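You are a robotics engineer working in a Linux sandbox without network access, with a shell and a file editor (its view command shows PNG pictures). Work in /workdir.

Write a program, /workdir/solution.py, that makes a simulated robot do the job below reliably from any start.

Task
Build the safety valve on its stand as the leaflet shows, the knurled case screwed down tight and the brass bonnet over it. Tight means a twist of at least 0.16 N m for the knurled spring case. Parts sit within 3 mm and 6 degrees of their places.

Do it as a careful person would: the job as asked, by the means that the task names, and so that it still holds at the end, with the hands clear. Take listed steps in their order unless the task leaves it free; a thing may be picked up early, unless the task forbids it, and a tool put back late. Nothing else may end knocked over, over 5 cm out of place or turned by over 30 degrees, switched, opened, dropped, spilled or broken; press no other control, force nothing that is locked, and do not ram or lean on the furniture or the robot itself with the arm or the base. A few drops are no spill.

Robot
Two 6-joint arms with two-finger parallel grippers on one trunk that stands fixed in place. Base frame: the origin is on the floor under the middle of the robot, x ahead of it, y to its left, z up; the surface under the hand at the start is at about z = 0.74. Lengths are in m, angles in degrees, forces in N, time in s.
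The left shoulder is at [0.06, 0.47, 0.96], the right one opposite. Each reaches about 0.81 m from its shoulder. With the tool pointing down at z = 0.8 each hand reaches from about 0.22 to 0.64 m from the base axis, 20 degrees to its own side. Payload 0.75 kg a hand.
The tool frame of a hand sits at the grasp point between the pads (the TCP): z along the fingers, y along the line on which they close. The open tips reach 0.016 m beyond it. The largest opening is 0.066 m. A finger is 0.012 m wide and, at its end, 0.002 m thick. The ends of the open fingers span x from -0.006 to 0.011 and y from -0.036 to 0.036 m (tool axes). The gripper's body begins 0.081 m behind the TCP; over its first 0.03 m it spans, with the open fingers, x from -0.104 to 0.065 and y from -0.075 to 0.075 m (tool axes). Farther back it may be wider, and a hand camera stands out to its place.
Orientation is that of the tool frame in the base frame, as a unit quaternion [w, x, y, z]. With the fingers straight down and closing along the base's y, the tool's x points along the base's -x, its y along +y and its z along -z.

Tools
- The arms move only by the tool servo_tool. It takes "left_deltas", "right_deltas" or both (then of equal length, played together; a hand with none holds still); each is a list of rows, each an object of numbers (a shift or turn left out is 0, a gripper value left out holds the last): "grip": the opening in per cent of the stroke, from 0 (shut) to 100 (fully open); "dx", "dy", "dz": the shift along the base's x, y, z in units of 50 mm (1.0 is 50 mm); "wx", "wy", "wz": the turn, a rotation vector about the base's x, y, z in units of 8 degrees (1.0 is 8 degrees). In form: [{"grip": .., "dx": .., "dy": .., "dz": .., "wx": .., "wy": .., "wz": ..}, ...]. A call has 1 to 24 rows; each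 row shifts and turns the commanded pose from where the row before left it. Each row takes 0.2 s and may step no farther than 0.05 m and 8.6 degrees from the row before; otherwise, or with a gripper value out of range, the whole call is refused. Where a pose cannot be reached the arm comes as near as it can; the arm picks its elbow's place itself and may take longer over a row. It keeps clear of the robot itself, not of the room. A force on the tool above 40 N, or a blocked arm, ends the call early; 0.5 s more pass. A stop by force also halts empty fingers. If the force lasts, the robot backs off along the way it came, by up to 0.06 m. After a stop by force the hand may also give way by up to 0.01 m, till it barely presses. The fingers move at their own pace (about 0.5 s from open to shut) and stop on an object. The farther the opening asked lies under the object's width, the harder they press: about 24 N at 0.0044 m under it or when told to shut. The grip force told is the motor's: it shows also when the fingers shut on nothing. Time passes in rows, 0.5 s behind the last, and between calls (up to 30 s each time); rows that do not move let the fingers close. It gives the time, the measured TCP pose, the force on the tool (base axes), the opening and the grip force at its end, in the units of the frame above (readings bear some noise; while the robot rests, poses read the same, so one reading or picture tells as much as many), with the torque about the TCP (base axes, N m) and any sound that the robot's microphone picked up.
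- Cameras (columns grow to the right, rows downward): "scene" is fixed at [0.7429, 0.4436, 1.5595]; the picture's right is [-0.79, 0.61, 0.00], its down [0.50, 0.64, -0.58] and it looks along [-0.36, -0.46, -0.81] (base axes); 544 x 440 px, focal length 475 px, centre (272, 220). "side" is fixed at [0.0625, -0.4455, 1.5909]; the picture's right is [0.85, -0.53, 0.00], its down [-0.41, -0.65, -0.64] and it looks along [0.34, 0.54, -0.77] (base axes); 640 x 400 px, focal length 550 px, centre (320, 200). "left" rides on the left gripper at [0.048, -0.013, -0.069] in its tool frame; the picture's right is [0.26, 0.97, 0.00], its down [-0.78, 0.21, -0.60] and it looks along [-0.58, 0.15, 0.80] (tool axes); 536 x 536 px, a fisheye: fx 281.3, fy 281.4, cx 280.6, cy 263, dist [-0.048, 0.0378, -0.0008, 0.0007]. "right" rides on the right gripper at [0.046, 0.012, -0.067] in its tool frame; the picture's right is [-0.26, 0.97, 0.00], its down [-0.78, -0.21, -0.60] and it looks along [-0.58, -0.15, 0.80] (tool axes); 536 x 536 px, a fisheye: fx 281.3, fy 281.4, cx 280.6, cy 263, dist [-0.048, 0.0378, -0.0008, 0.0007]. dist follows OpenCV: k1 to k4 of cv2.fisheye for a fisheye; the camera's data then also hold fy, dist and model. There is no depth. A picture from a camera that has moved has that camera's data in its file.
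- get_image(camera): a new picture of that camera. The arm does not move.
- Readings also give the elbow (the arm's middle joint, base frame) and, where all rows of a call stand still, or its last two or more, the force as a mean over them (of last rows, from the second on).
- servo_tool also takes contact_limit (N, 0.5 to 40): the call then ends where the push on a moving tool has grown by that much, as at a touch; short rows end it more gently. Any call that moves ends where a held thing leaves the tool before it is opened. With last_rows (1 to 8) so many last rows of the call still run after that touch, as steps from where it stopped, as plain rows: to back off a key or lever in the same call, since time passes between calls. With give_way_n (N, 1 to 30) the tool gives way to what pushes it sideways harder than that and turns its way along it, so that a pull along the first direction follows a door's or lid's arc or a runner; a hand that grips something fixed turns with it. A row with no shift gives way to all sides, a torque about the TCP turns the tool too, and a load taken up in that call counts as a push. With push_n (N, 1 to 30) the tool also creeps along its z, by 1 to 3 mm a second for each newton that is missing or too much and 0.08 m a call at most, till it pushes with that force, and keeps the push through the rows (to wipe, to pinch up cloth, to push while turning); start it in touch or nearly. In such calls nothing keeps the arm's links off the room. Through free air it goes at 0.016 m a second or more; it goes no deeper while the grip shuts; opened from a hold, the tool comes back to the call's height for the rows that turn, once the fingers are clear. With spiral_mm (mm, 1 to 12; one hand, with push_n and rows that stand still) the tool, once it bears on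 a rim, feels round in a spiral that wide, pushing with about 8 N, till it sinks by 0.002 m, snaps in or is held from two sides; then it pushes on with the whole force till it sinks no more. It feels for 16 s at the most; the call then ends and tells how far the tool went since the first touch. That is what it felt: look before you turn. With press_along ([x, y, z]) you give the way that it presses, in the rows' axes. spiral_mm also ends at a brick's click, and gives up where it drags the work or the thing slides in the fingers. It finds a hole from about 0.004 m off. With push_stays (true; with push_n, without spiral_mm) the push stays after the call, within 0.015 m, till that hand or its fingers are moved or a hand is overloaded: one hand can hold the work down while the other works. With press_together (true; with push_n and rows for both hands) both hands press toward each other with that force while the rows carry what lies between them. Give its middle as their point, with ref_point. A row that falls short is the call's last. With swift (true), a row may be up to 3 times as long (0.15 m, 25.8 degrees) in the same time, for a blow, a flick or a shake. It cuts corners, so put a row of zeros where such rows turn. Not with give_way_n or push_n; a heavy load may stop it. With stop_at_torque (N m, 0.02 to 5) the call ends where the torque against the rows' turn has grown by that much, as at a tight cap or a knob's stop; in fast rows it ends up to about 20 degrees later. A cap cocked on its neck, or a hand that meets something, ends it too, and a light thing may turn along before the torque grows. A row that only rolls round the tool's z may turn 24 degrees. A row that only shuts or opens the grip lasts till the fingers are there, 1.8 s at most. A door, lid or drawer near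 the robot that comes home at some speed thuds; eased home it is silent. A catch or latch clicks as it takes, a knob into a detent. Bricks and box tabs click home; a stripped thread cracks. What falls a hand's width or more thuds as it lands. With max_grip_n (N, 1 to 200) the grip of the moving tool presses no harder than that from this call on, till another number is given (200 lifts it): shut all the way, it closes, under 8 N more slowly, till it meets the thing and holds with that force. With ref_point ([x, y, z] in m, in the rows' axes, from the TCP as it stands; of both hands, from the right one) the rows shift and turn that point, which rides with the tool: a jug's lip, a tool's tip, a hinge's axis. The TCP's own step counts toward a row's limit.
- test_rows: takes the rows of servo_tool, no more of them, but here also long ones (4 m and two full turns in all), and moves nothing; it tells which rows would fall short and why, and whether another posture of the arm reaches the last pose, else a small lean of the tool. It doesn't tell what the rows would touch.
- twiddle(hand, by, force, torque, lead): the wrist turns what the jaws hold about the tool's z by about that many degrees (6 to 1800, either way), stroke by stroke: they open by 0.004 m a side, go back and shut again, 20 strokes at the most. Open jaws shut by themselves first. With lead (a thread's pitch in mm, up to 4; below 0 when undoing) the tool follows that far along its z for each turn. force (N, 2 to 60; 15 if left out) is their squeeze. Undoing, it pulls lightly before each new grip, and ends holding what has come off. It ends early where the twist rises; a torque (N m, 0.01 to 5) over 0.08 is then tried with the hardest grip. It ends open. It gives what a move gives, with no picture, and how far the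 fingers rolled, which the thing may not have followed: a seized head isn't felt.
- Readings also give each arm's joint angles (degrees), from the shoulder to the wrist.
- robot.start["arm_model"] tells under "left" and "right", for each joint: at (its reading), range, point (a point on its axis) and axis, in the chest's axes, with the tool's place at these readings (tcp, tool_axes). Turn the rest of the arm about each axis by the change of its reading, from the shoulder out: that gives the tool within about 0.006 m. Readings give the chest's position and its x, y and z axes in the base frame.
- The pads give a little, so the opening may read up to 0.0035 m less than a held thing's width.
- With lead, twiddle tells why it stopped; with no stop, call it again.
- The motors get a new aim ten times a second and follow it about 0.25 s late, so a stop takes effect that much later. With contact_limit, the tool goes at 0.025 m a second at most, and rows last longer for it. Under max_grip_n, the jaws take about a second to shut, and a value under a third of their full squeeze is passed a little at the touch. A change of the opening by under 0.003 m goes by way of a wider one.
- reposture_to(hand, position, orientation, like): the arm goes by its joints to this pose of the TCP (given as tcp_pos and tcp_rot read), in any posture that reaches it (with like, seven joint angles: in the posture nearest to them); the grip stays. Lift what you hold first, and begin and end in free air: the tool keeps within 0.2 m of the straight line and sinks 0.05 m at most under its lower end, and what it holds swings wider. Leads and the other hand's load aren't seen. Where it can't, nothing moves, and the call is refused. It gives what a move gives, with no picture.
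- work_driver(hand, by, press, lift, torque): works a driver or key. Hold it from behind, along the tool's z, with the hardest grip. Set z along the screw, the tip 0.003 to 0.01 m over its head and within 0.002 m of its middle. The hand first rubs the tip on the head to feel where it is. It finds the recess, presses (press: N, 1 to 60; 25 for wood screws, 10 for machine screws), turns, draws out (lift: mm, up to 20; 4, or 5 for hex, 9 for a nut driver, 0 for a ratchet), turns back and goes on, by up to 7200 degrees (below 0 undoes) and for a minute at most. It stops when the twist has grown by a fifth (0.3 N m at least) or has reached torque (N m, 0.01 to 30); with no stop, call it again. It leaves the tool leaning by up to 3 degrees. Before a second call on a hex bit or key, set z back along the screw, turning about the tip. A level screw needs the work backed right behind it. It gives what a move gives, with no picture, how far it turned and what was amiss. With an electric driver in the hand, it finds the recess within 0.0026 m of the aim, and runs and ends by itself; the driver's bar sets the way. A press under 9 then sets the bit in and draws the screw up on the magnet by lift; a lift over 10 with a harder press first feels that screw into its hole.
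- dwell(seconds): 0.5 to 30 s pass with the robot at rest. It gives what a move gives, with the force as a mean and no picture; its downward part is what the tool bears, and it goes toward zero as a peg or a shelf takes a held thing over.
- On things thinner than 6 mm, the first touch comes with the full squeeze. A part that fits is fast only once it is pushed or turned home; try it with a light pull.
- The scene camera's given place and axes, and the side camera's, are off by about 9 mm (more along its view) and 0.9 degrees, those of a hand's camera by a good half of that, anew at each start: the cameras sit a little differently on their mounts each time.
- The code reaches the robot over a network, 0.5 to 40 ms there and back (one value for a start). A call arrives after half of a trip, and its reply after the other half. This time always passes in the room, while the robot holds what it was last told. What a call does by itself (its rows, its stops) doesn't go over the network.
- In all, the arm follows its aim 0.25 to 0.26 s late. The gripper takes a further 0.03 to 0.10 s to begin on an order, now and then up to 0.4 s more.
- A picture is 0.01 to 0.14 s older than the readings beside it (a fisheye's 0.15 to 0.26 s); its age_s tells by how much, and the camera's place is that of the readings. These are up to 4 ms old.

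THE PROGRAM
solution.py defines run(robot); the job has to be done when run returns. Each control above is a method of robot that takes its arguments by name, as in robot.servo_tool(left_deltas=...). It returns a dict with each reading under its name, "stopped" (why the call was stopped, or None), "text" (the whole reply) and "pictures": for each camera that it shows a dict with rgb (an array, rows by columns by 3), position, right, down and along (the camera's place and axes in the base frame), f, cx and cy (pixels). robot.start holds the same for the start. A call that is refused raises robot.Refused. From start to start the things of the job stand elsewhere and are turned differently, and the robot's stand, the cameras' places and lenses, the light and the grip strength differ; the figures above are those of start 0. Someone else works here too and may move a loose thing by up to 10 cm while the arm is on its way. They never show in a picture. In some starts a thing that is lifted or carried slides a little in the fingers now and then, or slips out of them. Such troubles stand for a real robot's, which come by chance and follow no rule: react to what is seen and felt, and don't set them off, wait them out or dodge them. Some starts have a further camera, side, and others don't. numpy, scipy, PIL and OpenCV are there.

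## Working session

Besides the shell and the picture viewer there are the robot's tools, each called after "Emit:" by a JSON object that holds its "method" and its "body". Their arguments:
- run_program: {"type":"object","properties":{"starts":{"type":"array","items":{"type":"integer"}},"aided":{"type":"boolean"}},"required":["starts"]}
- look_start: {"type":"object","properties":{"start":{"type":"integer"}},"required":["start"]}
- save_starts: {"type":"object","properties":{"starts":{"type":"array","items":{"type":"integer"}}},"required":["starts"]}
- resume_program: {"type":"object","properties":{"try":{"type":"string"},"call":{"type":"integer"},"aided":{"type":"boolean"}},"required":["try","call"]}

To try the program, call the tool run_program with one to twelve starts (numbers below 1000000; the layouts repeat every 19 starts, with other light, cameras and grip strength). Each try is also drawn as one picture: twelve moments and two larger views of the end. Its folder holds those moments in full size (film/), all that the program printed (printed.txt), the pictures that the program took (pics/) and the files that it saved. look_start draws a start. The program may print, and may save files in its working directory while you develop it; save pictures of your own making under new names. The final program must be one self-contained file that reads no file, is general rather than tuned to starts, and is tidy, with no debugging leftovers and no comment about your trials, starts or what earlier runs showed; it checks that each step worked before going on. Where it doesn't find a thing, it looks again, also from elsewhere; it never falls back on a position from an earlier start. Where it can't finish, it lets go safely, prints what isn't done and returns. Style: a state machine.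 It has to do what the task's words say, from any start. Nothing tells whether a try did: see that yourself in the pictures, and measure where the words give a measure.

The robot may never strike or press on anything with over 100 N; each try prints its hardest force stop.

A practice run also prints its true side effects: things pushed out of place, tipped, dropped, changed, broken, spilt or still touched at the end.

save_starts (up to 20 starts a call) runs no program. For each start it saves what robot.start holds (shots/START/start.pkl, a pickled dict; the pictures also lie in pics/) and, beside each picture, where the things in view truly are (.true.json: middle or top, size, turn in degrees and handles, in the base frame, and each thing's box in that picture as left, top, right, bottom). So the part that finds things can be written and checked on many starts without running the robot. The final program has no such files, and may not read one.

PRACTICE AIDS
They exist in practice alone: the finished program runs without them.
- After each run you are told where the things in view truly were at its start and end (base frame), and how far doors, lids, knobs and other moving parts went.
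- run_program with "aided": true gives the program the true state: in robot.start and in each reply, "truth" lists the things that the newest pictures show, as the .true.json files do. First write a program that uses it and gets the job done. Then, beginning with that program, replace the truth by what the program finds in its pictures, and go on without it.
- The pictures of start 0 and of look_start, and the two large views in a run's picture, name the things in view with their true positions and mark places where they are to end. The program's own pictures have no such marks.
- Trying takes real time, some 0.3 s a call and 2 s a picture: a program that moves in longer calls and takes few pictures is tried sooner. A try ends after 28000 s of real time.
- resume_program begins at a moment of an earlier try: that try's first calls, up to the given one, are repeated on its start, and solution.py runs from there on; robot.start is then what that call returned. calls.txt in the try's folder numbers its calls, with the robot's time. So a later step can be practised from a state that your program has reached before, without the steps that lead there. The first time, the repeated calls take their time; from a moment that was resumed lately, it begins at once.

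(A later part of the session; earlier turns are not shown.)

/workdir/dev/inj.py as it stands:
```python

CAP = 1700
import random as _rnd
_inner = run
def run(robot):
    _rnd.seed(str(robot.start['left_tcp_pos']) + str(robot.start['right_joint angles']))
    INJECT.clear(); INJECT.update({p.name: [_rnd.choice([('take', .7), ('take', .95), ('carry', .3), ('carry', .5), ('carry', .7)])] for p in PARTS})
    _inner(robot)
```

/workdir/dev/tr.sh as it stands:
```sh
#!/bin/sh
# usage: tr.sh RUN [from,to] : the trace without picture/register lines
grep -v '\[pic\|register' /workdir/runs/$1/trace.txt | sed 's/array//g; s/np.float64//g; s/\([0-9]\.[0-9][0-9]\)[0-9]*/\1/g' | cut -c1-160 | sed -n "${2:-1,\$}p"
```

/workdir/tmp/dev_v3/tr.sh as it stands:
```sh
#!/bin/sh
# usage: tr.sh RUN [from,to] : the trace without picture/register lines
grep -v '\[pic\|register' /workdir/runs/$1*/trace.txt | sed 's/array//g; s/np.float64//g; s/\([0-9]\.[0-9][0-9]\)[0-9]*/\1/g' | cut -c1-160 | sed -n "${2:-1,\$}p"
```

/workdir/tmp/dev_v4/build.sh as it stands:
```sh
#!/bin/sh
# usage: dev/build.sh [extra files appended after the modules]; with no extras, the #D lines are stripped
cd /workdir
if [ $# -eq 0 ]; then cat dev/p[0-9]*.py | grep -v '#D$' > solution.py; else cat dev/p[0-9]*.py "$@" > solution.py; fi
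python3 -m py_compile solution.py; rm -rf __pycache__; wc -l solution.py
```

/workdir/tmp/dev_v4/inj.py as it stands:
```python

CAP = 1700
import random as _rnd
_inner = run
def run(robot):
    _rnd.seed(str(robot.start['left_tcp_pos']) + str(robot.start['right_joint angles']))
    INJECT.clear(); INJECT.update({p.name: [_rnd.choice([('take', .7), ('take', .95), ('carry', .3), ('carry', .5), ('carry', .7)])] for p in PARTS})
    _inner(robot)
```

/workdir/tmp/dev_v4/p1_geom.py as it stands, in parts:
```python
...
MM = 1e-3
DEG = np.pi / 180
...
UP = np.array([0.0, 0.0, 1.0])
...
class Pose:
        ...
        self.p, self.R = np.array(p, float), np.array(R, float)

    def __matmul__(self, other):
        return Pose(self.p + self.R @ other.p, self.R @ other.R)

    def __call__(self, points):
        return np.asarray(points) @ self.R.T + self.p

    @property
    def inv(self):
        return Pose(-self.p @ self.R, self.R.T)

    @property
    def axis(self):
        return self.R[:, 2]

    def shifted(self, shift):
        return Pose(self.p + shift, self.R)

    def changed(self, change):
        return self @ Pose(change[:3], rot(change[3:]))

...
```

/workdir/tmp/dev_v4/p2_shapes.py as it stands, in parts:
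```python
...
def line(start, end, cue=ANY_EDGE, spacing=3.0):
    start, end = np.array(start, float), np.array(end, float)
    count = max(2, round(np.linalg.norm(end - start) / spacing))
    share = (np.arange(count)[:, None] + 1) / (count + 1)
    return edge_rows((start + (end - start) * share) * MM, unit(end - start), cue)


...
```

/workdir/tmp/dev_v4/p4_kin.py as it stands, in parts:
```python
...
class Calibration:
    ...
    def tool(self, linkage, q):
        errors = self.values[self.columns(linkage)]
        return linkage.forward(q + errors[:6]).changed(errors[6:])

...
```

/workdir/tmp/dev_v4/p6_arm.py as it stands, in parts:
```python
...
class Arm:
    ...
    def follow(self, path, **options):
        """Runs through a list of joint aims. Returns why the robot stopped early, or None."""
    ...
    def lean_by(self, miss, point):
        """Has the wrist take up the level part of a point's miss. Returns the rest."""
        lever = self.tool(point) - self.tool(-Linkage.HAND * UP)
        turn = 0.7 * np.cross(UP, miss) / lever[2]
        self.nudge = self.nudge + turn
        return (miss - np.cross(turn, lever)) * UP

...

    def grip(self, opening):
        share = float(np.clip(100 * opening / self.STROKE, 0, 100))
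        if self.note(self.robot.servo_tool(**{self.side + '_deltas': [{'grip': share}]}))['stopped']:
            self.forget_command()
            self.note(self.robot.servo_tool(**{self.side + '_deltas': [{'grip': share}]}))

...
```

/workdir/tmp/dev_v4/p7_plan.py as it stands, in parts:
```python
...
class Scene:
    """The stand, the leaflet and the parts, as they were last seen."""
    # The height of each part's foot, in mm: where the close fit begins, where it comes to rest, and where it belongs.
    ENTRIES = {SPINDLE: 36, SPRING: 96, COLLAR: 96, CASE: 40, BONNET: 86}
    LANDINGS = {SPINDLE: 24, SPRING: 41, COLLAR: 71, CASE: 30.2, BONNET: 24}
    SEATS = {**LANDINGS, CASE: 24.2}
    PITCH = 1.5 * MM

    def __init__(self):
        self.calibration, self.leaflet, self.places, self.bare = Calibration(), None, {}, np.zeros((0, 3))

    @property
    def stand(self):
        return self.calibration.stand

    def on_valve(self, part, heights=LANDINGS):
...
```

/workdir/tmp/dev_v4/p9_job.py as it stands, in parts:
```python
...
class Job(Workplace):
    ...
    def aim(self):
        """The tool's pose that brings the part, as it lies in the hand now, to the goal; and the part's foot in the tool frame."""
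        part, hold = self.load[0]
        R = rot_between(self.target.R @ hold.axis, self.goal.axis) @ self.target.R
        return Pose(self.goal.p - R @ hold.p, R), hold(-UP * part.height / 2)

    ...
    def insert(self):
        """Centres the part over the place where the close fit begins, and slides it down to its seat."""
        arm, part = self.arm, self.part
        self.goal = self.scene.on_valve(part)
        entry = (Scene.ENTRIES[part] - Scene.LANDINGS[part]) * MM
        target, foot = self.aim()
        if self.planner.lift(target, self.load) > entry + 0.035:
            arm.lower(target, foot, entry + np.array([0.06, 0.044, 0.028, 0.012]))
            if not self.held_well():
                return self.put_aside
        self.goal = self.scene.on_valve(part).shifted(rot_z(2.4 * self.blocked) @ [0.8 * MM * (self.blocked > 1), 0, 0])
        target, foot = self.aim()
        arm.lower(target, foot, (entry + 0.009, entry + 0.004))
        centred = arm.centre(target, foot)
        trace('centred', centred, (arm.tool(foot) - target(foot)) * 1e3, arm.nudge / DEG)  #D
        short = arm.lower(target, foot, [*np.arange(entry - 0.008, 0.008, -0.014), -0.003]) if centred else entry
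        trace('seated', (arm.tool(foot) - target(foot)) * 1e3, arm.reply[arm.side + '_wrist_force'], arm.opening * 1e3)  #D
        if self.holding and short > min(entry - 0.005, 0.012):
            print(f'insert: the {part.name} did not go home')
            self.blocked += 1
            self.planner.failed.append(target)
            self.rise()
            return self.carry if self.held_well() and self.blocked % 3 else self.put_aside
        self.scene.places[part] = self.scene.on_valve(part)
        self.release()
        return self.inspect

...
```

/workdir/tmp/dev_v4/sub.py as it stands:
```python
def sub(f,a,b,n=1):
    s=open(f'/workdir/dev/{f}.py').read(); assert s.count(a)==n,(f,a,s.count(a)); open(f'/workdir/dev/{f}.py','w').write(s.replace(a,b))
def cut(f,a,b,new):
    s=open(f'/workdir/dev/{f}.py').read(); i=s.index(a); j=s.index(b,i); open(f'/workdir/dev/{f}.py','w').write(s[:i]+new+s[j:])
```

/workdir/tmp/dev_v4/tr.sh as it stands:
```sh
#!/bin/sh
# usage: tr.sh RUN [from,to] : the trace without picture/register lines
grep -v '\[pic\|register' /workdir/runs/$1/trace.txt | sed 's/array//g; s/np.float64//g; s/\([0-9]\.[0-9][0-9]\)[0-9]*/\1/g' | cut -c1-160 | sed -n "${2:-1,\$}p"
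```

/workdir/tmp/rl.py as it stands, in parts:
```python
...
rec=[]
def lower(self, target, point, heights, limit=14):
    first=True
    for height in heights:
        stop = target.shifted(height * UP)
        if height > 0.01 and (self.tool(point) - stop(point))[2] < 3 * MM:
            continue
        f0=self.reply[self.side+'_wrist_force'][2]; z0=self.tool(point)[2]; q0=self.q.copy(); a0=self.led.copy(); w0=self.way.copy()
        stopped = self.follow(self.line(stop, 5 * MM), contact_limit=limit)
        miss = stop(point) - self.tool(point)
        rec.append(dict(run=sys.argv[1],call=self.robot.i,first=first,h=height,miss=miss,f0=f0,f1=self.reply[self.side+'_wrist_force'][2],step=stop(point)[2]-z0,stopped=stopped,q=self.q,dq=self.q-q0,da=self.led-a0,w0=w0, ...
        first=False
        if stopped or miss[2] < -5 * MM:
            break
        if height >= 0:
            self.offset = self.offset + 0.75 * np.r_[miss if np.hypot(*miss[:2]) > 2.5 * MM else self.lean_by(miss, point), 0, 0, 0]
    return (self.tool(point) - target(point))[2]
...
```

```bash
cd /workdir; for s in 7 8 9 10 11 14; do echo "### $s"; dev/tr.sh 022_start$s | grep -E "^(plan [scb]|hold|inspect|centred|seated|wrench|PRINT|aside|screwing)" | cut -c1-150; done
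```

```text
### 7
plan spindle left [-0.17  0.   -0.98] 33 27.00 [-50.3   33.06  98.56   1.54  40.28  -2.33] goal [457.1   71.16 800.  ] [0. 0. 1.]
hold 0.63 [ 0.09 -0.03 -0.9 ] [-0.07  0.07  0.01] width 7.90
hold 0.72 [ 0.16 -0.06 -0.41] [ 0.17  0.03 -0.03] width 7.90
hold 0.78 [ 0.26 -0.03 -0.77] [-0.11  0.1   0.02] width 7.90
centred True [ 0.49  0.09 15.07] [-0.03  0.03  0.  ]
seated [ 1.67 -1.33  2.27] [-1.8, 1.7, 8.7] 7.90
inspect spindle 0.80 (([-0.05,  0.09,  0.11]), (0.43))
plan spring left [-0.34 -0.   -0.94] 13 34.20 [-33.4   54.81  61.56  -3.11  45.72  11.84] goal [457.15  71.11 796.  ] [0. 0. 1.]
hold 0.62 [-0.41  0.15 -0.8 ] [-0.02 -0.16  0.01] width 15.60
hold 0.70 [ 0.04 -0.02 -0.19] [-0.01  0.02  0.01] width 15.60
centred True [ 0.26  0.23 59.56] [-0.34  0.04  0.  ]
seated [ 0.59 -0.04  0.29] [-0.7, 0.7, 3.3] 15.60
inspect spring 0.96 (([ 0.35, -0.29, -0.62]), (1.58))
plan collar left [-0.17  0.   -0.98] 4.60 40.60 [-50.66  25.49 121.02   5.87  25.76 -15.61] goal [457.14  71.13 815.6 ] [0. 0. 1.]
hold 0.73 [-0.27 -0.11 -1.27] [ 0.13  0.1  -0.02] width 21.80
hold 0.74 [0.08 0.01 0.01] [ 0.05  0.11 -0.01] width 21.80
centred True [-0.31  0.42 28.5 ] [0.04 0.18 0.  ]
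seated [-0.28  0.18  0.74] [-1.3, 0.1, 6.3] 21.80
inspect collar 0.87 (([-0.43, -0.05,  0.41]), (2.30))
plan spring case left [-0.5  -0.   -0.87] 24 57.80 [-53.23  58.45  55.18  -5.89  38.62  14.17] goal [457.13  71.13 800.7 ] [0. 0. 1.]
hold 0.85 [-0.99 -0.11  0.07] [ 0.25 -0.01 -0.15] width 39.30
hold 0.83 [0.1  0.04 0.02] [-0.2  -0.12  0.12] width 39.30
hold 0.84 [ 0.08 -0.   -0.06] [-0.12 -0.04  0.07] width 39.30
centred True [-0.32 -0.52 13.98] [ 0.02 -0.36  0.  ]
seated [ 1.1  -0.93  3.21] [-1.6, 1.9, 5.0] 39.60
inspect spring case 0.86 (([-0.48,  0.04,  6.14]), (0.27))
screwing left [ 0.  0. -1.] [-44.52  52.26  52.25   0.03  77.35 -57.45] [-44.79  51.96  52.84   0.44  76.88  62.18]
wrench 0.07 [0.21 0.16 0.21 0.27 0.3 ] 0.27
inspect spring case 0.90 (([-0.62,  0.23,  0.26]), (0.23))
plan bonnet right [-0.5   0.   -0.87] 34 66.00 [36.41 50.08 70.07 -3.82 28.54  4.34] goal [457.12  71.14 802.3 ] [0. 0. 1.]
hold 0.79 [ 0.65 -0.02 -0.65] [ 1.05  0.46 -0.59] width 48.00
hold 0.71 [ 0.21 -0.06  0.51] [-0.17  0.11  0.1 ] width 48.00
centred True [-0.79 -0.26 61.46] [1.17 0.14 0.  ]
seated [ 1.26  0.97 47.56] [-1.7, -1.2, -2.0] 48.00
PRINT insert: the bonnet did not go home
hold 0.71 [ 0.04 -0.03  0.37] [ 0.32 -0.12 -0.18] width 48.00
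hold 0.78 [-0.06  0.08 -0.89] [ 0.31 -0.02 -0.17] width 48.00
centred True [ 0.47 -1.03 57.58] [ 0.28 -0.16  0.  ]
seated [0.12 0.03 0.4 ] [-1.6, -1.6, 0.6] 48.00
inspect bonnet 0.86 (([ 0.68,  0.42, -0.29]), (0.52))
PRINT The valve is built; the case holds 0.27 N m.
### 8
plan spindle right [ 0.  0. -1.] 33 27.00 [ 47.59  25.2  112.46   3.2   42.78   3.73] goal [402.9 -72.1 800. ] [0. 0. 1.]
hold 0.88 [ 0.15  0.01 -0.09] [-0.    0.19  0.  ] width 7.80
hold 0.76 [-0.15  0.11  1.79] [ 1.32 -0.06  0.01] width 7.80
hold 0.88 [0.73 0.12 1.45] [-0.24  0.14 -0.  ] width 7.80
centred True [-0.39 -0.09 13.62] [0.   0.03 0.  ]
seated [0.12 0.43 0.76] [-1.9, -2.6, 8.1] 7.80
inspect spindle 0.85 (([0.06, 0.16, 0.48]), (0.28))
plan spring left [-0.34  0.   -0.94] 13 34.20 [-44.7   29.   114.5  -38.28  30.82  95.75] goal [402.93 -72.17 796.  ] [0. 0. 1.]
hold 0.63 [-0.29  0.15  0.73] [ 0.37 -0.04 -0.13] width 15.50
hold 0.62 [ 0.31 -0.04 -0.52] [-0.11  0.26  0.04] width 15.50
centred True [ 0.18  0.22 62.07] [-0.46 -0.02  0.  ]
seated [ 0.54 -0.55 -0.05] [-1.2, 1.5, 4.3] 15.50
inspect spring 0.89 (([ 0.17, -0.32,  0.18]), (0.35))
plan collar left [-0.34  0.   -0.94] 4.60 40.60 [-56.77  27.1  119.96  36.81  27.3  -97.45] goal [402.96 -72.19 815.6 ] [0. 0. 1.]
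hold 0.79 [-0.01 -0.04 -0.16] [-0.15  0.07  0.06] width 22.00
hold 0.85 [ 0.2  -0.14 -0.25] [-0.05  0.06  0.02] width 22.00
centred True [ 0.85  0.16 32.64] [-0.15 -0.59  0.  ]
seated [ 0.29 -0.92  0.83] [-0.4, 0.6, 7.2] 22.00
inspect collar 0.91 (([-0.31, -0.13,  1.04]), (1.59))
plan spring case right [ 0.  0. -1.] 24 57.80 [32.54 42.79 80.39  3.34 57.24 -5.26] goal [403.04 -72.18 800.7 ] [0. 0. 1.]
hold 0.89 [0.19 0.09 0.11] [-0.06  0.23  0.  ] width 39.10
hold 0.88 [ 0.04  0.01 -0.04] [-0.02  0.02  0.  ] width 39.10
hold 0.79 [ 0.16  0.04 -0.02] [-0.4  -0.08  0.01] width 39.10
centred True [-0.24 -0.43 13.15] [-0.16  0.24  0.  ]
seated [-0.47 -0.58 -0.21] [-1.1, -1.7, 4.9] 39.10
inspect spring case 0.87 (([-0.41, -0.41,  6.23]), (0.27))
screwing right [ 0.  0. -1.] [ 47.38  42.81  69.93   3.57  67.68 -67.43] [47.38 42.83 69.88  3.28 67.72 52.68]
wrench 0.06 [0.2  0.2  0.23 0.24 0.28] 0.24
inspect spring case 0.93 (([-0.37, -0.41,  0.25]), (0.24))
plan bonnet right [-0.34  0.   -0.94] 34 66.00 [43.29 56.11 54.12  0.18 50.47 11.62] goal [402.99 -72.26 802.3 ] [0. 0. 1.]
hold 0.82 [ 0.43  0.02 -0.39] [ 0.72  0.2  -0.26] width 47.80
hold 0.82 [0.04 0.05 0.08] [ 0.13 -0.04 -0.05] width 47.80
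centred True [-0.39  0.57 75.7 ] [ 0.58 -0.51  0.  ]
seated [ 1.75  2.06 60.23] [0.7, -0.3, -2.3] 47.80
PRINT insert: the bonnet did not go home
hold 0.83 [1.39 0.01 3.38] [ 0.03  0.11 -0.01] width 47.90
hold 0.78 [ 0.11  0.09 -0.19] [-0.03  0.05  0.01] width 47.90
centred True [ 0.04  0.54 66.12] [-0.17  0.17  0.  ]
seated [-0.07  0.72 -0.05] [-1.6, -1.9, 3.2] 47.90
inspect bonnet 0.81 (([-0.65, -0.12,  0.38]), (1.87))
PRINT The valve is built; the case holds 0.24 N m.
### 9
plan spindle right [-0.17  0.   -0.98] 33 27.00 [ 68.39  51.09  63.46   3.81  60.84 -46.3 ] goal [414.45 -74.   800.  ] [0. 0. 1.]
hold 0.88 [-0.08  0.07 -0.53] [-0.55  0.01  0.1 ] width 7.60
hold 0.88 [ 0.14  0.04 -0.65] [ 0.02  0.09 -0.  ] width 7.60
hold 0.86 [ 0.03  0.   -0.06] [-0.04 -0.14  0.01] width 7.70
centred True [ 0.32 -0.21 16.53] [ 0.24 -0.17  0.  ]
seated [0.85 1.1  1.5 ] [-0.1, -0.9, 7.2] 7.70
inspect spindle 0.91 (([-0.26,  0.17,  0.4 ]), (0.31))
plan spring right [ 0. -0. -1.] 13 34.20 [60.42 56.54 56.25 -4.25 69.72 -8.28] goal [414.43 -73.72 796.  ] [0. 0. 1.]
PRINT approach: the spring is not where it was
plan spring right [ 0.  0. -1.] 13 34.20 [65.56 52.62 64.08 -4.32 65.72  4.95] goal [415.14 -72.63 796.  ] [0. 0. 1.]
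hold 0.84 [ 0.68 -0.06  0.63] [1.33 0.51 0.  ] width 15.60
hold 0.87 [ 0.1   0.03 -0.1 ] [0.5  0.22 0.01] width 15.60
centred True [ 0.16 -0.26 59.55] [-0.06 -0.06  0.  ]
seated [ 0.23  0.08 -0.38] [0.7, -1.0, 8.2] 15.60
inspect spring 0.95 (([-0.2 ,  0.46, -0.51]), (0.84))
plan collar left [-0.5   0.   -0.87] 4.60 40.60 [-47.03  51.47  73.09   2.25  27.15   0.23] goal [415.02 -72.6  815.6 ] [0. 0. 1.]
hold 0.88 [-0.03 -0.03 -0.54] [ 0.39  0.06 -0.23] width 21.60
hold 0.84 [ 0.08 -0.06 -0.14] [ 0.12 -0.08 -0.07] width 21.60
centred True [-0.01 -0.23 27.72] [-0.85  0.22  0.  ]
seated [ 0.48 -0.93  0.5 ] [-0.1, -0.3, 4.6] 21.60
inspect collar 0.85 (([-0.34,  0.32, -0.04]), (1.68))
plan spring case right [-0.34  0.   -0.94] 24 57.80 [ 43.7   58.46  52.55  -0.02  51.76 -10.66] goal [414.66 -72.42 800.7 ] [0. 0. 1.]
hold 0.86 [ 0.01  0.12 -0.64] [-0.14  0.66  0.06] width 39.30
hold 0.85 [0.03 0.03 0.04] [ 0.05  0.02 -0.02] width 39.30
hold 0.81 [ 0.02 -0.03 -0.  ] [ 0.02  0.11 -0.  ] width 39.30
centred True [-0.32 -0.06 13.91] [0.16 0.01 0.  ]
seated [ 0.07 -0.19  0.3 ] [-3.1, -2.3, 6.0] 39.30
inspect spring case 0.89 (([-0.28, -0.05,  6.01]), (0.46))
screwing right [ 0.  0. -1.] [ 49.68  44.91  66.94  -4.2   70.69 -55.78] [49.44 44.91 66.92 -4.23 70.75 64.  ]
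wrench 0.09 [0.16 0.17 0.22 0.21 0.26 0.27] 0.26
inspect spring case 0.93 (([-0.43, -0.23,  0.08]), (0.51))
plan bonnet right [ 0.  0. -1.] 34 66.00 [30.43 32.65 98.85 -4.37 50.87  3.09] goal [414.69 -72.31 802.3 ] [0. 0. 1.]
hold 0.89 [-0.    0.08 -1.25] [0.4  0.48 0.  ] width 47.60
hold 0.86 [ 0.04  0.01 -0.05] [-0.18  0.07  0.  ] width 47.60
centred True [ 0.1  -0.07 65.15] [0.16 0.53 0.  ]
seated [-0.08  0.07  0.98] [1.4, -0.3, 2.1] 47.70
inspect bonnet 0.84 (([-0.79, -0.07,  0.3 ]), (1.50))
PRINT The valve is built; the case holds 0.26 N m.
### 10
plan spindle left [-0.5  -0.   -0.87] 33 27.00 [-41.41  55.01  60.04   0.76  35.94   2.11] goal [409.6 -24.7 800. ] [0. 0. 1.]
hold 0.97 [-0.17  0.01 -0.05] [-0.2   0.12  0.12] width 7.90
hold 0.88 [ 0.07 -0.11 -0.67] [-0.27  0.19  0.16] width 7.90
hold 0.91 [ 0.08  0.05 -0.22] [-0.21  0.09  0.13] width 7.90
centred True [-0.14  0.57 15.73] [-0.42 -0.36  0.  ]
seated [ 0.48 -0.58  0.93] [-1.9, 0.5, 4.7] 7.80
inspect spindle 0.78 (([ 0.21, -0.12,  0.59]), (0.14))
plan spring right [-0.17 -0.   -0.98] 13 34.20 [ 45.66  33.76 102.39   2.98  36.28  -9.46] goal [409.57 -24.63 796.  ] [0. 0. 1.]
hold 0.68 [0.16 0.02 0.04] [-0.03  0.05  0.01] width 15.80
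hold 0.74 [ 0.13 -0.01 -0.19] [ 0.06 -0.06 -0.01] width 15.80
centred True [ 0.19 -0.32 58.64] [0. 0. 0.]
seated [0.55 0.04 0.14] [-0.5, -0.2, 8.5] 15.80
inspect spring 0.96 (([ 0.43,  0.3 , -0.33]), (0.74))
plan collar left [-0.34 -0.   -0.94] 4.60 40.60 [-35.37  45.9   80.78  -2.96  34.48  11.01] goal [409.68 -24.63 815.6 ] [0. 0. 1.]
hold 0.82 [-0.  -0.1 -0.4] [ 0.09  0.02 -0.03] width 21.60
hold 0.76 [ 0.19 -0.08 -0.59] [ 0.09  0.07 -0.03] width 21.60
centred True [ 0.04  0.19 31.88] [0. 0. 0.]
seated [ 0.86 -0.33  0.76] [-2.2, 2.2, 6.8] 21.70
inspect collar 0.84 (([-0.84,  0.13, -0.38]), (2.23))
plan spring case right [-0.17  0.   -0.98] 24 57.80 [ 38.01  24.87 117.28   2.1   30.17  -5.75] goal [409.46 -24.35 800.7 ] [0. 0. 1.]
hold 0.90 [ 0.26  0.02 -0.33] [ 0.2   0.34 -0.04] width 39.40
hold 0.91 [0.06 0.02 0.05] [-0.08 -0.04  0.01] width 39.40
hold 0.89 [-0.06  0.02  0.02] [ 0.07 -0.08 -0.01] width 39.40
centred True [ 0.42 -0.22 12.33] [ 0.04 -0.42  0.  ]
seated [-0.1  -0.07 -0.14] [-1.9, -1.1, 6.2] 39.40
inspect spring case 0.85 (([-0.03, -0.02,  5.78]), (0.61))
screwing right [ 0.  0. -1.] [ 51.48  53.29  50.24   0.8   78.84 -54.73] [51.28 53.03 50.73  1.23 78.38 64.97]
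wrench 0.06 [0.15 0.22 0.12 0.12 0.15 0.19 0.25 0.26] 0.25
inspect spring case 0.87 (([ 0.53,  0.4 , -0.11]), (2.44))
plan bonnet right [-0.17  0.   -0.98] 34 66.00 [36.97 43.53 77.6  -0.63 51.3   5.66] goal [409.49 -24.35 802.3 ] [0. 0. 1.]
hold 0.83 [ 0.63  0.11 -0.61] [ 1.02  0.61 -0.18] width 47.90
hold 0.83 [ 0.11  0.04 -0.  ] [ 0.1  -0.03 -0.02] width 47.90
centred True [-0.17 -0.72 64.47] [-0.03 -0.06  0.  ]
seated [1.05 0.78 0.46] [-2.4, -3.5, 4.7] 47.90
inspect bonnet 0.84 (([0.59, 0.7 , 0.03]), (0.32))
PRINT The valve is built; the case holds 0.25 N m.
### 11
plan spindle right [ 0.  0. -1.] 33 27.00 [40.89 36.54 90.66  0.47 52.47  3.72] goal [356.49 -27.44 800.  ] [0. 0. 1.]
hold 0.81 [-0.51 -0.36  0.06] [ 1.58 -0.12  0.04] width 7.60
hold 0.80 [0.43 0.14 0.35] [-0.06  0.02 -0.  ] width 7.60
hold 0.87 [ 1.04  0.23 -0.34] [-1.06  0.05 -0.03] width 7.60
centred True [-0.28 -0.06 15.23] [ 0.01 -0.06  0.  ]
seated [-0.08  0.17  0.62] [-1.1, -0.9, 7.6] 7.60
inspect spindle 0.88 (([-0.03, -0.  ,  0.66]), (0.14))
plan spring right [ 0.  0. -1.] 13 34.20 [62.69 43.89 80.71  0.34 54.86 47.1 ] goal [356.61 -27.15 796.  ] [0. 0. 1.]
hold 0.89 [-0.83 -0.12 -0.03] [ 0.83  0.09 -0.01] width 15.50
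hold 0.82 [-0.58 -0.03  0.68] [0.36 0.28 0.  ] width 15.50
centred True [ 0.59  0.48 59.33] [-0.3   0.26  0.  ]
seated [ 0.05 -0.12 -1.2 ] [-1.0, -0.6, 6.9] 15.50
inspect spring 0.98 (([ 0.25, -0.1 , -0.65]), (1.60))
plan collar left [-0.17 -0.   -0.98] 4.60 40.60 [-32.34  44.48  81.49  -0.17  45.08   4.46] goal [356.44 -27.22 815.6 ] [0. 0. 1.]
hold 0.71 [-0.06 -0.04  0.06] [-0.11  0.06  0.02] width 21.70
hold 0.67 [ 0.09 -0.02 -0.16] [-0.1   0.05  0.02] width 21.70
centred True [-0.46 -0.03 28.05] [-0.04  0.04  0.  ]
seated [ 0.61 -0.53  0.66] [-1.5, 1.2, 6.3] 21.70
inspect collar 0.84 (([0.23, 0.19, 0.87]), (1.59))
plan spring case right [-0.34 -0.   -0.94] 24 57.80 [47.04 54.89 58.88 -1.58 45.96  3.17] goal [356.49 -27.31 800.7 ] [0. 0. 1.]
hold 0.89 [-0.68 -0.03  1.68] [ 0.1  -0.01 -0.04] width 39.30
hold 0.90 [-0.02 -0.04  0.04] [ 0.13  0.21 -0.05] width 39.30
hold 0.88 [-0.06  0.04  0.05] [-0.06 -0.22  0.02] width 39.30
centred True [ 0.23  0.13 13.47] [ 0.37 -0.13  0.  ]
seated [0.02 0.15 0.32] [-0.8, -3.3, 5.8] 39.30
inspect spring case 0.89 (([-0.  , -0.19,  5.66]), (0.05))
screwing right [ 0.  0. -1.] [ 56.48  44.89  66.05   0.49  68.89 -66.14] [56.38 44.56 66.68  0.42 68.23 53.78]
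wrench 0.08 [0.13 0.17 0.2  0.22 0.27 0.26] 0.26
inspect spring case 0.95 (([-0.15, -0.52, -0.1 ]), (0.05))
plan bonnet right [ 0. -0. -1.] 34 66.00 [32.46 50.39 63.28  0.46 65.68 18.08] goal [356.56 -27.22 802.3 ] [0. 0. 1.]
hold 0.90 [-0.18 -0.05 -0.56] [ 0.7   0.15 -0.  ] width 48.10
hold 0.77 [-0.09 -0.06  7.92] [-0.27 -0.16 -0.  ] width 48.00
centred True [ 0.05  0.4  67.22] [ 0.14 -0.3   0.  ]
seated [ 0.79 -0.62 -1.64] [-0.5, -0.2, 1.1] 48.00
inspect bonnet 0.88 (([ 1.06, -0.27, -0.6 ]), (0.41))
PRINT The valve is built; the case holds 0.26 N m.
### 14
plan spindle right [ 0.  0. -1.] 33 27.00 [44.27 40.6  82.58  1.02 56.98  2.72] goal [355.6  -23.82 800.  ] [0. 0. 1.]
hold 0.78 [ 0.01 -0.47  0.38] [0.82 0.49 0.01] width 7.60
hold 0.81 [ 0.6   0.28 -0.01] [-0.65 -0.36 -0.01] width 7.60
hold 0.79 [ 2.21 -0.15 27.19] [13.17  0.1   1.56] width 7.70
centred True [ 0.17 -0.13 -1.91] [-1.72  1.18  0.  ]
seated [-3.66 -7.16 -1.53] [-2.4, -4.0, 0.6] 7.70
inspect spindle 0.91 (([ 0.07, -0.19,  0.26]), (0.09))
plan spring left [-0.17  0.   -0.98] 13 34.20 [-46.6   22.27 125.84 -19.89  35.58 112.39] goal [355.5  -24.01 796.  ] [0. 0. 1.]
hold 0.73 [-1.17  0.53  2.1 ] [ 1.34  0.12 -0.22] width 15.50
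hold 0.88 [ 1.07 -0.16  1.88] [ 0.07 -0.52 -0.01] width 15.40
centred True [-0.07  0.36 59.08] [-0.17 -0.28  0.  ]
seated [ 0.55 -0.63 -1.55] [0.4, -0.3, 2.4] 15.40
inspect spring 0.88 (([-0.52, -0.37, -2.28]), (0.50))
plan collar left [-0.17  0.   -0.98] 4.60 40.60 [-43.81  55.05  59.97  -2.7   55.32  -0.21] goal [355.64 -23.91 815.6 ] [0. 0. 1.]
hold 0.79 [-0.02 -0.21 -0.36] [-0.01 -0.09  0.  ] width 21.80
hold 0.74 [ 0.06 -0.02 -0.09] [-0.34 -0.13  0.07] width 21.80
centred True [-0.35  0.56 30.62] [ 0.09 -0.31  0.  ]
seated [-0.73 -0.02  0.71] [-1.8, 1.5, 6.0] 21.80
inspect collar 0.84 (([-0.5 , -0.23,  0.56]), (1.76))
plan spring case right [ 0. -0. -1.] 24 57.80 [ 47.56  31.87 102.09   1.06  46.19  -1.79] goal [355.8  -23.98 800.7 ] [0. 0. 1.]
hold 0.91 [ 0.42  0.13 -0.03] [-0.15  0.42  0.  ] width 39.10
hold 0.89 [ 0.07  0.01 -0.01] [-0.17 -0.02  0.  ] width 39.10
hold 0.85 [ 0.05 -0.    0.02] [-0.23 -0.06  0.  ] width 39.10
centred True [-0.49  0.09 13.58] [-0.06  0.29  0.  ]
seated [-0.31 -0.21  0.03] [-0.1, -1.2, 6.0] 39.10
inspect spring case 0.88 (([-0.2 , -0.61,  6.21]), (0.65))
screwing right [ 0.  0. -1.] [ 55.99  44.81  66.02   1.1   69.38 -61.94] [55.97 44.82 66.    0.95 69.4  58.09]
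wrench 0.08 [0.14 0.21 0.23 0.25] 0.23
inspect spring case 0.95 (([-0.16, -0.56,  0.2 ]), (0.20))
plan bonnet right [-0.17  0.   -0.98] 34 66.00 [44.27 56.29 51.53  0.93 62.38  1.67] goal [355.87 -24.04 802.3 ] [0. 0. 1.]
hold 0.86 [-0.82  0.09 -2.07] [ 1.5   0.   -0.26] width 47.70
hold 0.86 [ 0.06  0.01 -0.02] [-0.04  0.02  0.01] width 47.70
centred True [-0.49 -0.12 76.02] [0. 0. 0.]
seated [-0.4   0.07 59.66] [-0.1, 1.3, -2.3] 47.70
PRINT insert: the bonnet did not go home
hold 0.87 [-0.03  0.    0.01] [ 0.17 -0.01 -0.03] width 47.70
hold 0.86 [ 0.05 -0.02  0.  ] [-0.03  0.06  0.  ] width 47.70
centred True [ 0.43 -0.12 65.6 ] [-0.26 -0.24  0.  ]
seated [-0.23  0.03  0.08] [-0.1, -0.7, 4.1] 47.70
inspect bonnet 0.82 (([ 0.3 ,  0.62, -0.41]), (0.10))
PRINT The valve is built; the case holds 0.23 N m.
```

```bash
cd /workdir; cat > tmp/e.py <<'EOF'
exec(open('/workdir/dev/sub.py').read())
cut('p6_arm',"    def lower(self, target, point, heights, limit=14):","    def grip(self, opening):",'''    def feel_to(self, stop, point):
        """A slow, straight move, whose miss is taken into the next. Returns whether it met nothing.

        The point rides with the tool. A move that falls short with no rise in the push is repeated.
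        """
        for _ in range(2):
            push = self.push
            stopped = self.follow(self.line(stop, 5 * MM), contact_limit=14)
            miss = stop(point) - self.tool(point)
            short = miss[2] < -5 * MM
            if stopped or short and self.push > push + 3:
                break
            self.offset = self.offset + 0.75 * np.r_[miss if np.hypot(*miss[:2]) > 2.5 * MM else self.lean_by(miss, point), 0, 0, 0]
            if not short:
                return True
        return False

    def lower(self, target, point, heights):
        """Comes straight down toward the target by these stops above it. Returns how high above it the point stands."""
        for height in heights:
            passed = height > 0.01 and (self.tool(point) - target(point))[2] < height + 3 * MM
            if not passed and not self.feel_to(target.shifted(height * UP), point):
                break
        return (self.tool(point) - target(point))[2]

    def centre(self, target, point, within=0.6 * MM):
        """Brings the point over its target by the wrist alone. Returns whether it got near enough."""
        rise = (self.offset - self.in_force[0])[2]
        self.offset, self.nudge = self.in_force
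        for tolerance in within * np.linspace(1, 3, 12):
            miss = target(point) - self.tool(point)
            centred = np.hypot(*miss[:2]) < tolerance
            if centred:
                break
            self.lean_by(miss, point)
            if np.linalg.norm(self.nudge) > 3 * DEG or self.follow([self.aim]):
                break
        self.offset, self.nudge = self.in_force[0] + np.r_[rise * UP, 0, 0, 0], self.in_force[1]
        return centred

''')
sub('p6_arm','''    @property
    def twist(self):''','''    @property
    def push(self):
        return self.reply[self.side + '_wrist_force'][2]

    @property
    def twist(self):''')
sub('p9_job','''        target, foot = self.aim()
        arm.lower(target, foot, (entry + 0.009, entry + 0.004))
''','''        target, foot = self.aim()
        if (arm.tool(foot) - target(foot))[2] < entry - 3 * MM:
            self.rise()
            return self.carry
        arm.lower(target, foot, entry + np.array([0.017, 0.009, 0.004]))
''')
sub('p7_plan',"    PITCH = 1.5 * MM\n","")
EOF
python3 tmp/e.py; grep -n "PITCH\|limit=" dev/p*.py; dev/build.sh dev/dbg.py dev/inj.py
```

```text
dev/p6_arm.py:112:            stopped = self.follow(self.line(stop, 5 * MM), contact_limit=14)
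dev/p9_job.py:140:        arm.follow(arm.line(end, 3 * MM), contact_limit=14)
1891 solution.py
```

Emit:
{"method": "run_program", "body": {"starts": [16,17,18,0], "aided": true}}

```text
start 16: the program ran to its end; ended at 818 s after 534 calls; force stops 0; side effects: none; picture: runs/023_start16/film.png
truly, at the start (base frame, m): valve spindle middle [0.489, 0.173, 0.776], turned -135.0 degrees; valve spring middle [0.489, -0.057, 0.755], turned 37.0 degrees; spring collar middle [0.358, -0.097, 0.744], turned 90.0 degrees; brass bonnet middle [0.516, -0.251, 0.778], turned 36.0 degrees; knurled spring case middle [0.309, 0.101, 0.77], turned 96.0 degrees
truly, at the end (base frame, m): valve spindle middle [0.405, 0.025, 0.8], turned -148.0 degrees; valve spring middle [0.406, 0.025, 0.796], turned 173.0 degrees; spring collar middle [0.491, -0.625, 0.752], turned -80.0 degrees; brass bonnet middle [0.516, -0.251, 0.778], turned 36.0 degrees; knurled spring case middle [0.309, 0.101, 0.77], turned 96.0 degrees; steam whistle middle [0.575, -0.615, 0.754], turned -82.0 degrees
truly, parts that move: card box left inner wall turns from 90 (shut) to 0 (open) degrees: 0 at the start, 0 to 0 on the way, 0 at the end; card box left wall top turns from 90 (shut) to 0 (open) degrees: 0 at the start, 0 to 0 on the way, 0 at the end; card box left front ear turns from 90 (shut) to 0 (open) degrees: 0 at the start, 0 to 0 on the way, 0 at the end; card box left outer wall turns from 90 (shut) to 0 (open) degrees: 0 at the start, 0 to 0 on the way, 0 at the end; card box left back ear turns from 90 (shut) to 0 (open) degrees: 0 at the start, 0 to 0 on the way, 0 at the end
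carry: the spindle slipped out of the fingers
inspect: the spindle is not on the valve
approach: the spring is not where it was
carry: the spring slipped out of the fingers
inspect: the spring is not on the valve
carry: the right arm was stopped: stopped in row 19 (right hand): the held thing left the tool; the commanded pose is now the measured one
carry: the collar slipped out of the fingers
inspect: the collar is not on the valve
the collar is nowhere to be seen
Not done: the collar is not fitted; the spring case is not fitted; the bonnet is not fitted; the spring case is not tight
cpu 70

start 17: the program ran to its end; ended at 1064 s after 689 calls; force stops 0; side effects: none; picture: runs/023_start17/film.png
truly, at the start (base frame, m): valve spindle middle [0.487, -0.311, 0.776], turned -130.0 degrees; valve spring middle [0.429, 0.111, 0.755], turned 92.0 degrees; spring collar middle [0.519, -0.134, 0.744], turned -43.0 degrees; brass bonnet middle [0.391, -0.379, 0.778], turned 155.0 degrees; knurled spring case middle [0.326, -0.247, 0.77], turned 62.0 degrees; safety valve leaflet middle [0.715, -0.077, 0.873], turned -78.0 degrees
truly, at the end (base frame, m): valve spindle middle [0.405, -0.125, 0.8], turned -72.0 degrees; valve spring middle [0.405, -0.125, 0.796], turned 116.0 degrees; spring collar middle [0.405, -0.125, 0.816], turned -28.0 degrees; brass bonnet middle [0.405, -0.125, 0.802], turned 108.0 degrees; knurled spring case middle [0.405, -0.125, 0.795], turned 71.0 degrees
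survey: the right camera does not see the stand where it was found
carry: the spindle slipped out of the fingers
inspect: the spindle is not on the valve
approach: the spring is not where it was
carry: the spring slipped out of the fingers
inspect: the spring is not on the valve
carry: the left arm was stopped: stopped in row 15 (left hand): the held thing left the tool; the commanded pose is now the measured one
carry: the collar slipped out of the fingers
inspect: the collar is not on the valve
carry: the spring case slipped out of the fingers
inspect: the spring case is not on the valve
carry: the bonnet slipped out of the fingers
inspect: the bonnet is not on the valve
The valve is built; the case holds 0.27 N m.
cpu 84

start 18: the program ran to its end; ended at 749 s after 511 calls; force stops 0; side effects: none; picture: runs/023_start18/film.png
truly, at the start (base frame, m): valve spindle middle [0.31, 0.101, 0.776], turned 98.0 degrees; valve spring middle [0.491, 0.047, 0.755], turned 120.0 degrees; spring collar middle [0.464, 0.106, 0.744], turned 32.0 degrees; brass bonnet middle [0.53, -0.045, 0.778], turned -79.0 degrees; knurled spring case middle [0.293, 0.029, 0.77], turned -6.0 degrees; safety valve leaflet middle [0.742, -0.093, 0.873], turned -105.0 degrees
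truly, at the end (base frame, m): valve spindle middle [0.405, 0.025, 0.8], turned 153.0 degrees; valve spring middle [0.405, 0.025, 0.796], turned 138.0 degrees; spring collar middle [0.405, 0.025, 0.816], turned 67.0 degrees; brass bonnet middle [0.404, 0.026, 0.802], turned 97.0 degrees; knurled spring case middle [0.405, 0.025, 0.795], turned 17.0 degrees; steam whistle middle [0.575, -0.615, 0.754], turned -82.0 degrees
carry: the spindle slipped out of the fingers
inspect: the spindle is not on the valve
approach: the spring is not where it was
take: the spring slipped out of the fingers
take: the collar slipped out of the fingers
take: the spring case slipped out of the fingers
carry: the bonnet slipped out of the fingers
inspect: the bonnet is not on the valve
The valve is built; the case holds 0.26 N m.
cpu 57

start 0: the program ran to its end; ended at 926 s after 590 calls; force stops 0; side effects: none; picture: runs/023_start0/film.png
truly, at the start (base frame, m): valve spindle middle [0.304, 0.101, 0.776], turned 124.0 degrees; valve spring middle [0.43, -0.001, 0.755], turned 18.0 degrees; spring collar middle [0.372, -0.002, 0.744], turned -132.0 degrees; brass bonnet middle [0.536, -0.124, 0.778], turned -58.0 degrees; knurled spring case middle [0.316, -0.146, 0.77], turned 35.0 degrees
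truly, at the end (base frame, m): valve spindle middle [0.455, 0.075, 0.8], turned -101.0 degrees; valve spring middle [0.455, 0.075, 0.796], turned 131.0 degrees; spring collar middle [0.455, 0.076, 0.816], turned -102.0 degrees; brass bonnet middle [0.454, 0.076, 0.802], turned -26.0 degrees; knurled spring case middle [0.455, 0.075, 0.795], turned 73.0 degrees; steam whistle middle [0.625, -0.565, 0.754], turned -82.0 degrees; card box left front ear middle [0.541, -0.713, 0.741], turned to 0.0 degrees (shut 90.0, open 0.0)
truly, parts that move: card box left front ear turns from 90 (shut) to 0 (open) degrees: 0 at the start, 0 to 0 on the way, 0 at the end
take: the spindle slipped out of the fingers
insert: the spindle did not go home
carry: the spring slipped out of the fingers
inspect: the spring is not on the valve
carry: the collar slipped out of the fingers
inspect: the collar is not on the valve
carry: the spring case slipped out of the fingers
inspect: the spring case is not on the valve
take: the bonnet slipped out of the fingers
The valve is built; the case holds 0.26 N m.
cpu 71
```

```bash
cd /workdir; ls runs | tail -5; dev/tr.sh 023_start16 | awk '/plan collar/{f=1} f' | grep -v "^remeasure" | cut -c1-170 | head -90
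```

```text
022_start9
023_start0
023_start16
023_start17
023_start18
plan collar right [-0.17 -0.   -0.98] 4.60 40.60 [50.9  36.65 97.71  1.55 34.89 -1.72] goal [404.82  24.07 815.6 ] [0. 0. 1.]
descend 0.11 [ 0.86 -0.33 24.9 ]
descend -0.13 [-0.15 -0.47 18.66]
descend -0.95 [-0.05  0.09 -0.94]
take [ 2.92 -0.16 12.31] [-0.17  0.01 -0.99] width 22.00 22.60 22.30
hold 0.67 [-0.15  0.14 -1.17] [ 0.1  -0.03 -0.02] width 22.00
== carry call 265 collar t=379 cpu=40
INJECTED drop
PRINT carry: the collar slipped out of the fingers
== recover call 269 collar t=384 cpu=40
== inspect call 273 collar t=388 cpu=40
inspect collar 0.42 (([-0.58,  0.64,  3.17]), (0.72))
inspect collar 0.41 (([0.08, 0.16, 2.55]), (0.52))
inspect collar 0.38 (([-0.64,  0.22,  3.35]), (0.89))
PRINT inspect: the collar is not on the valve
== locate call 282 collar t=401 cpu=41
search collar 0.00 None
search collar 0.40 (([371.28,  30.64, 755.33]), ([-0.56, -0.07,  0.83]))
search collar 0.00 None
search collar 0.35 (([178.22, -67.31, 752.14]), ([ 0.38, -0.69,  0.62]))
search collar 0.00 None
search collar 0.08 (([404.86, 329.72, 751.31]), ([ 1.  , -0.03, -0.  ]))
search collar 0.17 (([182.83, 259.44, 751.28]), ([ 1.  , -0.08, -0.  ]))
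search collar 0.00 None
search collar 0.19 (([ 174.43, -226.09,  744.61]), ([ 0., -0.,  1.]))
search collar 0.05 (([350.82, 376.12, 751.3 ]), ([1.  , 0.07, 0.  ]))
search collar 0.21 (([177.47, 361.87, 755.47]), ([-0.93, -0.02,  0.36]))
search collar 0.00 (([ 512.93, -270.32,  744.58]), ([-0., -0.,  1.]))
search collar 0.11 (([ 174.7 , -389.79,  744.59]), ([-0.,  0.,  1.]))
== locate call 411 collar t=612 cpu=55
search collar 0.00 None
search collar 0.47 (([177.83, -63.53, 751.28]), ([0.07, 1.  , 0.  ]))
search collar 0.00 None
search collar 0.20 (([ 174.37, -227.13,  744.61]), ([ 0., -0.,  1.]))
search collar 0.14 (([182.63, 263.27, 751.29]), ([ 1.  , -0.04, -0.  ]))
search collar 0.00 None
search collar 0.00 None
search collar 0.11 (([ 174.47, -420.62,  744.58]), ([-0.,  0.,  1.]))
search collar 0.15 (([399.67, 324.43, 751.77]), ([-0.15,  0.95,  0.28]))
search collar 0.23 (([177.16, 364.04, 754.37]), ([-0.96,  0.02,  0.27]))
search collar 0.10 (([ 513.83, -276.53,  744.59]), ([-0., -0.,  1.]))
search collar 0.05 (([343.81, 373.87, 751.3 ]), ([-0.76,  0.65,  0.  ]))
PRINT the collar is nowhere to be seen
== withdraw call 533 collar t=814 cpu=70
PRINT Not done: the collar is not fitted; the spring case is not fitted; the bonnet is not fitted; the spring case is not tight
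```

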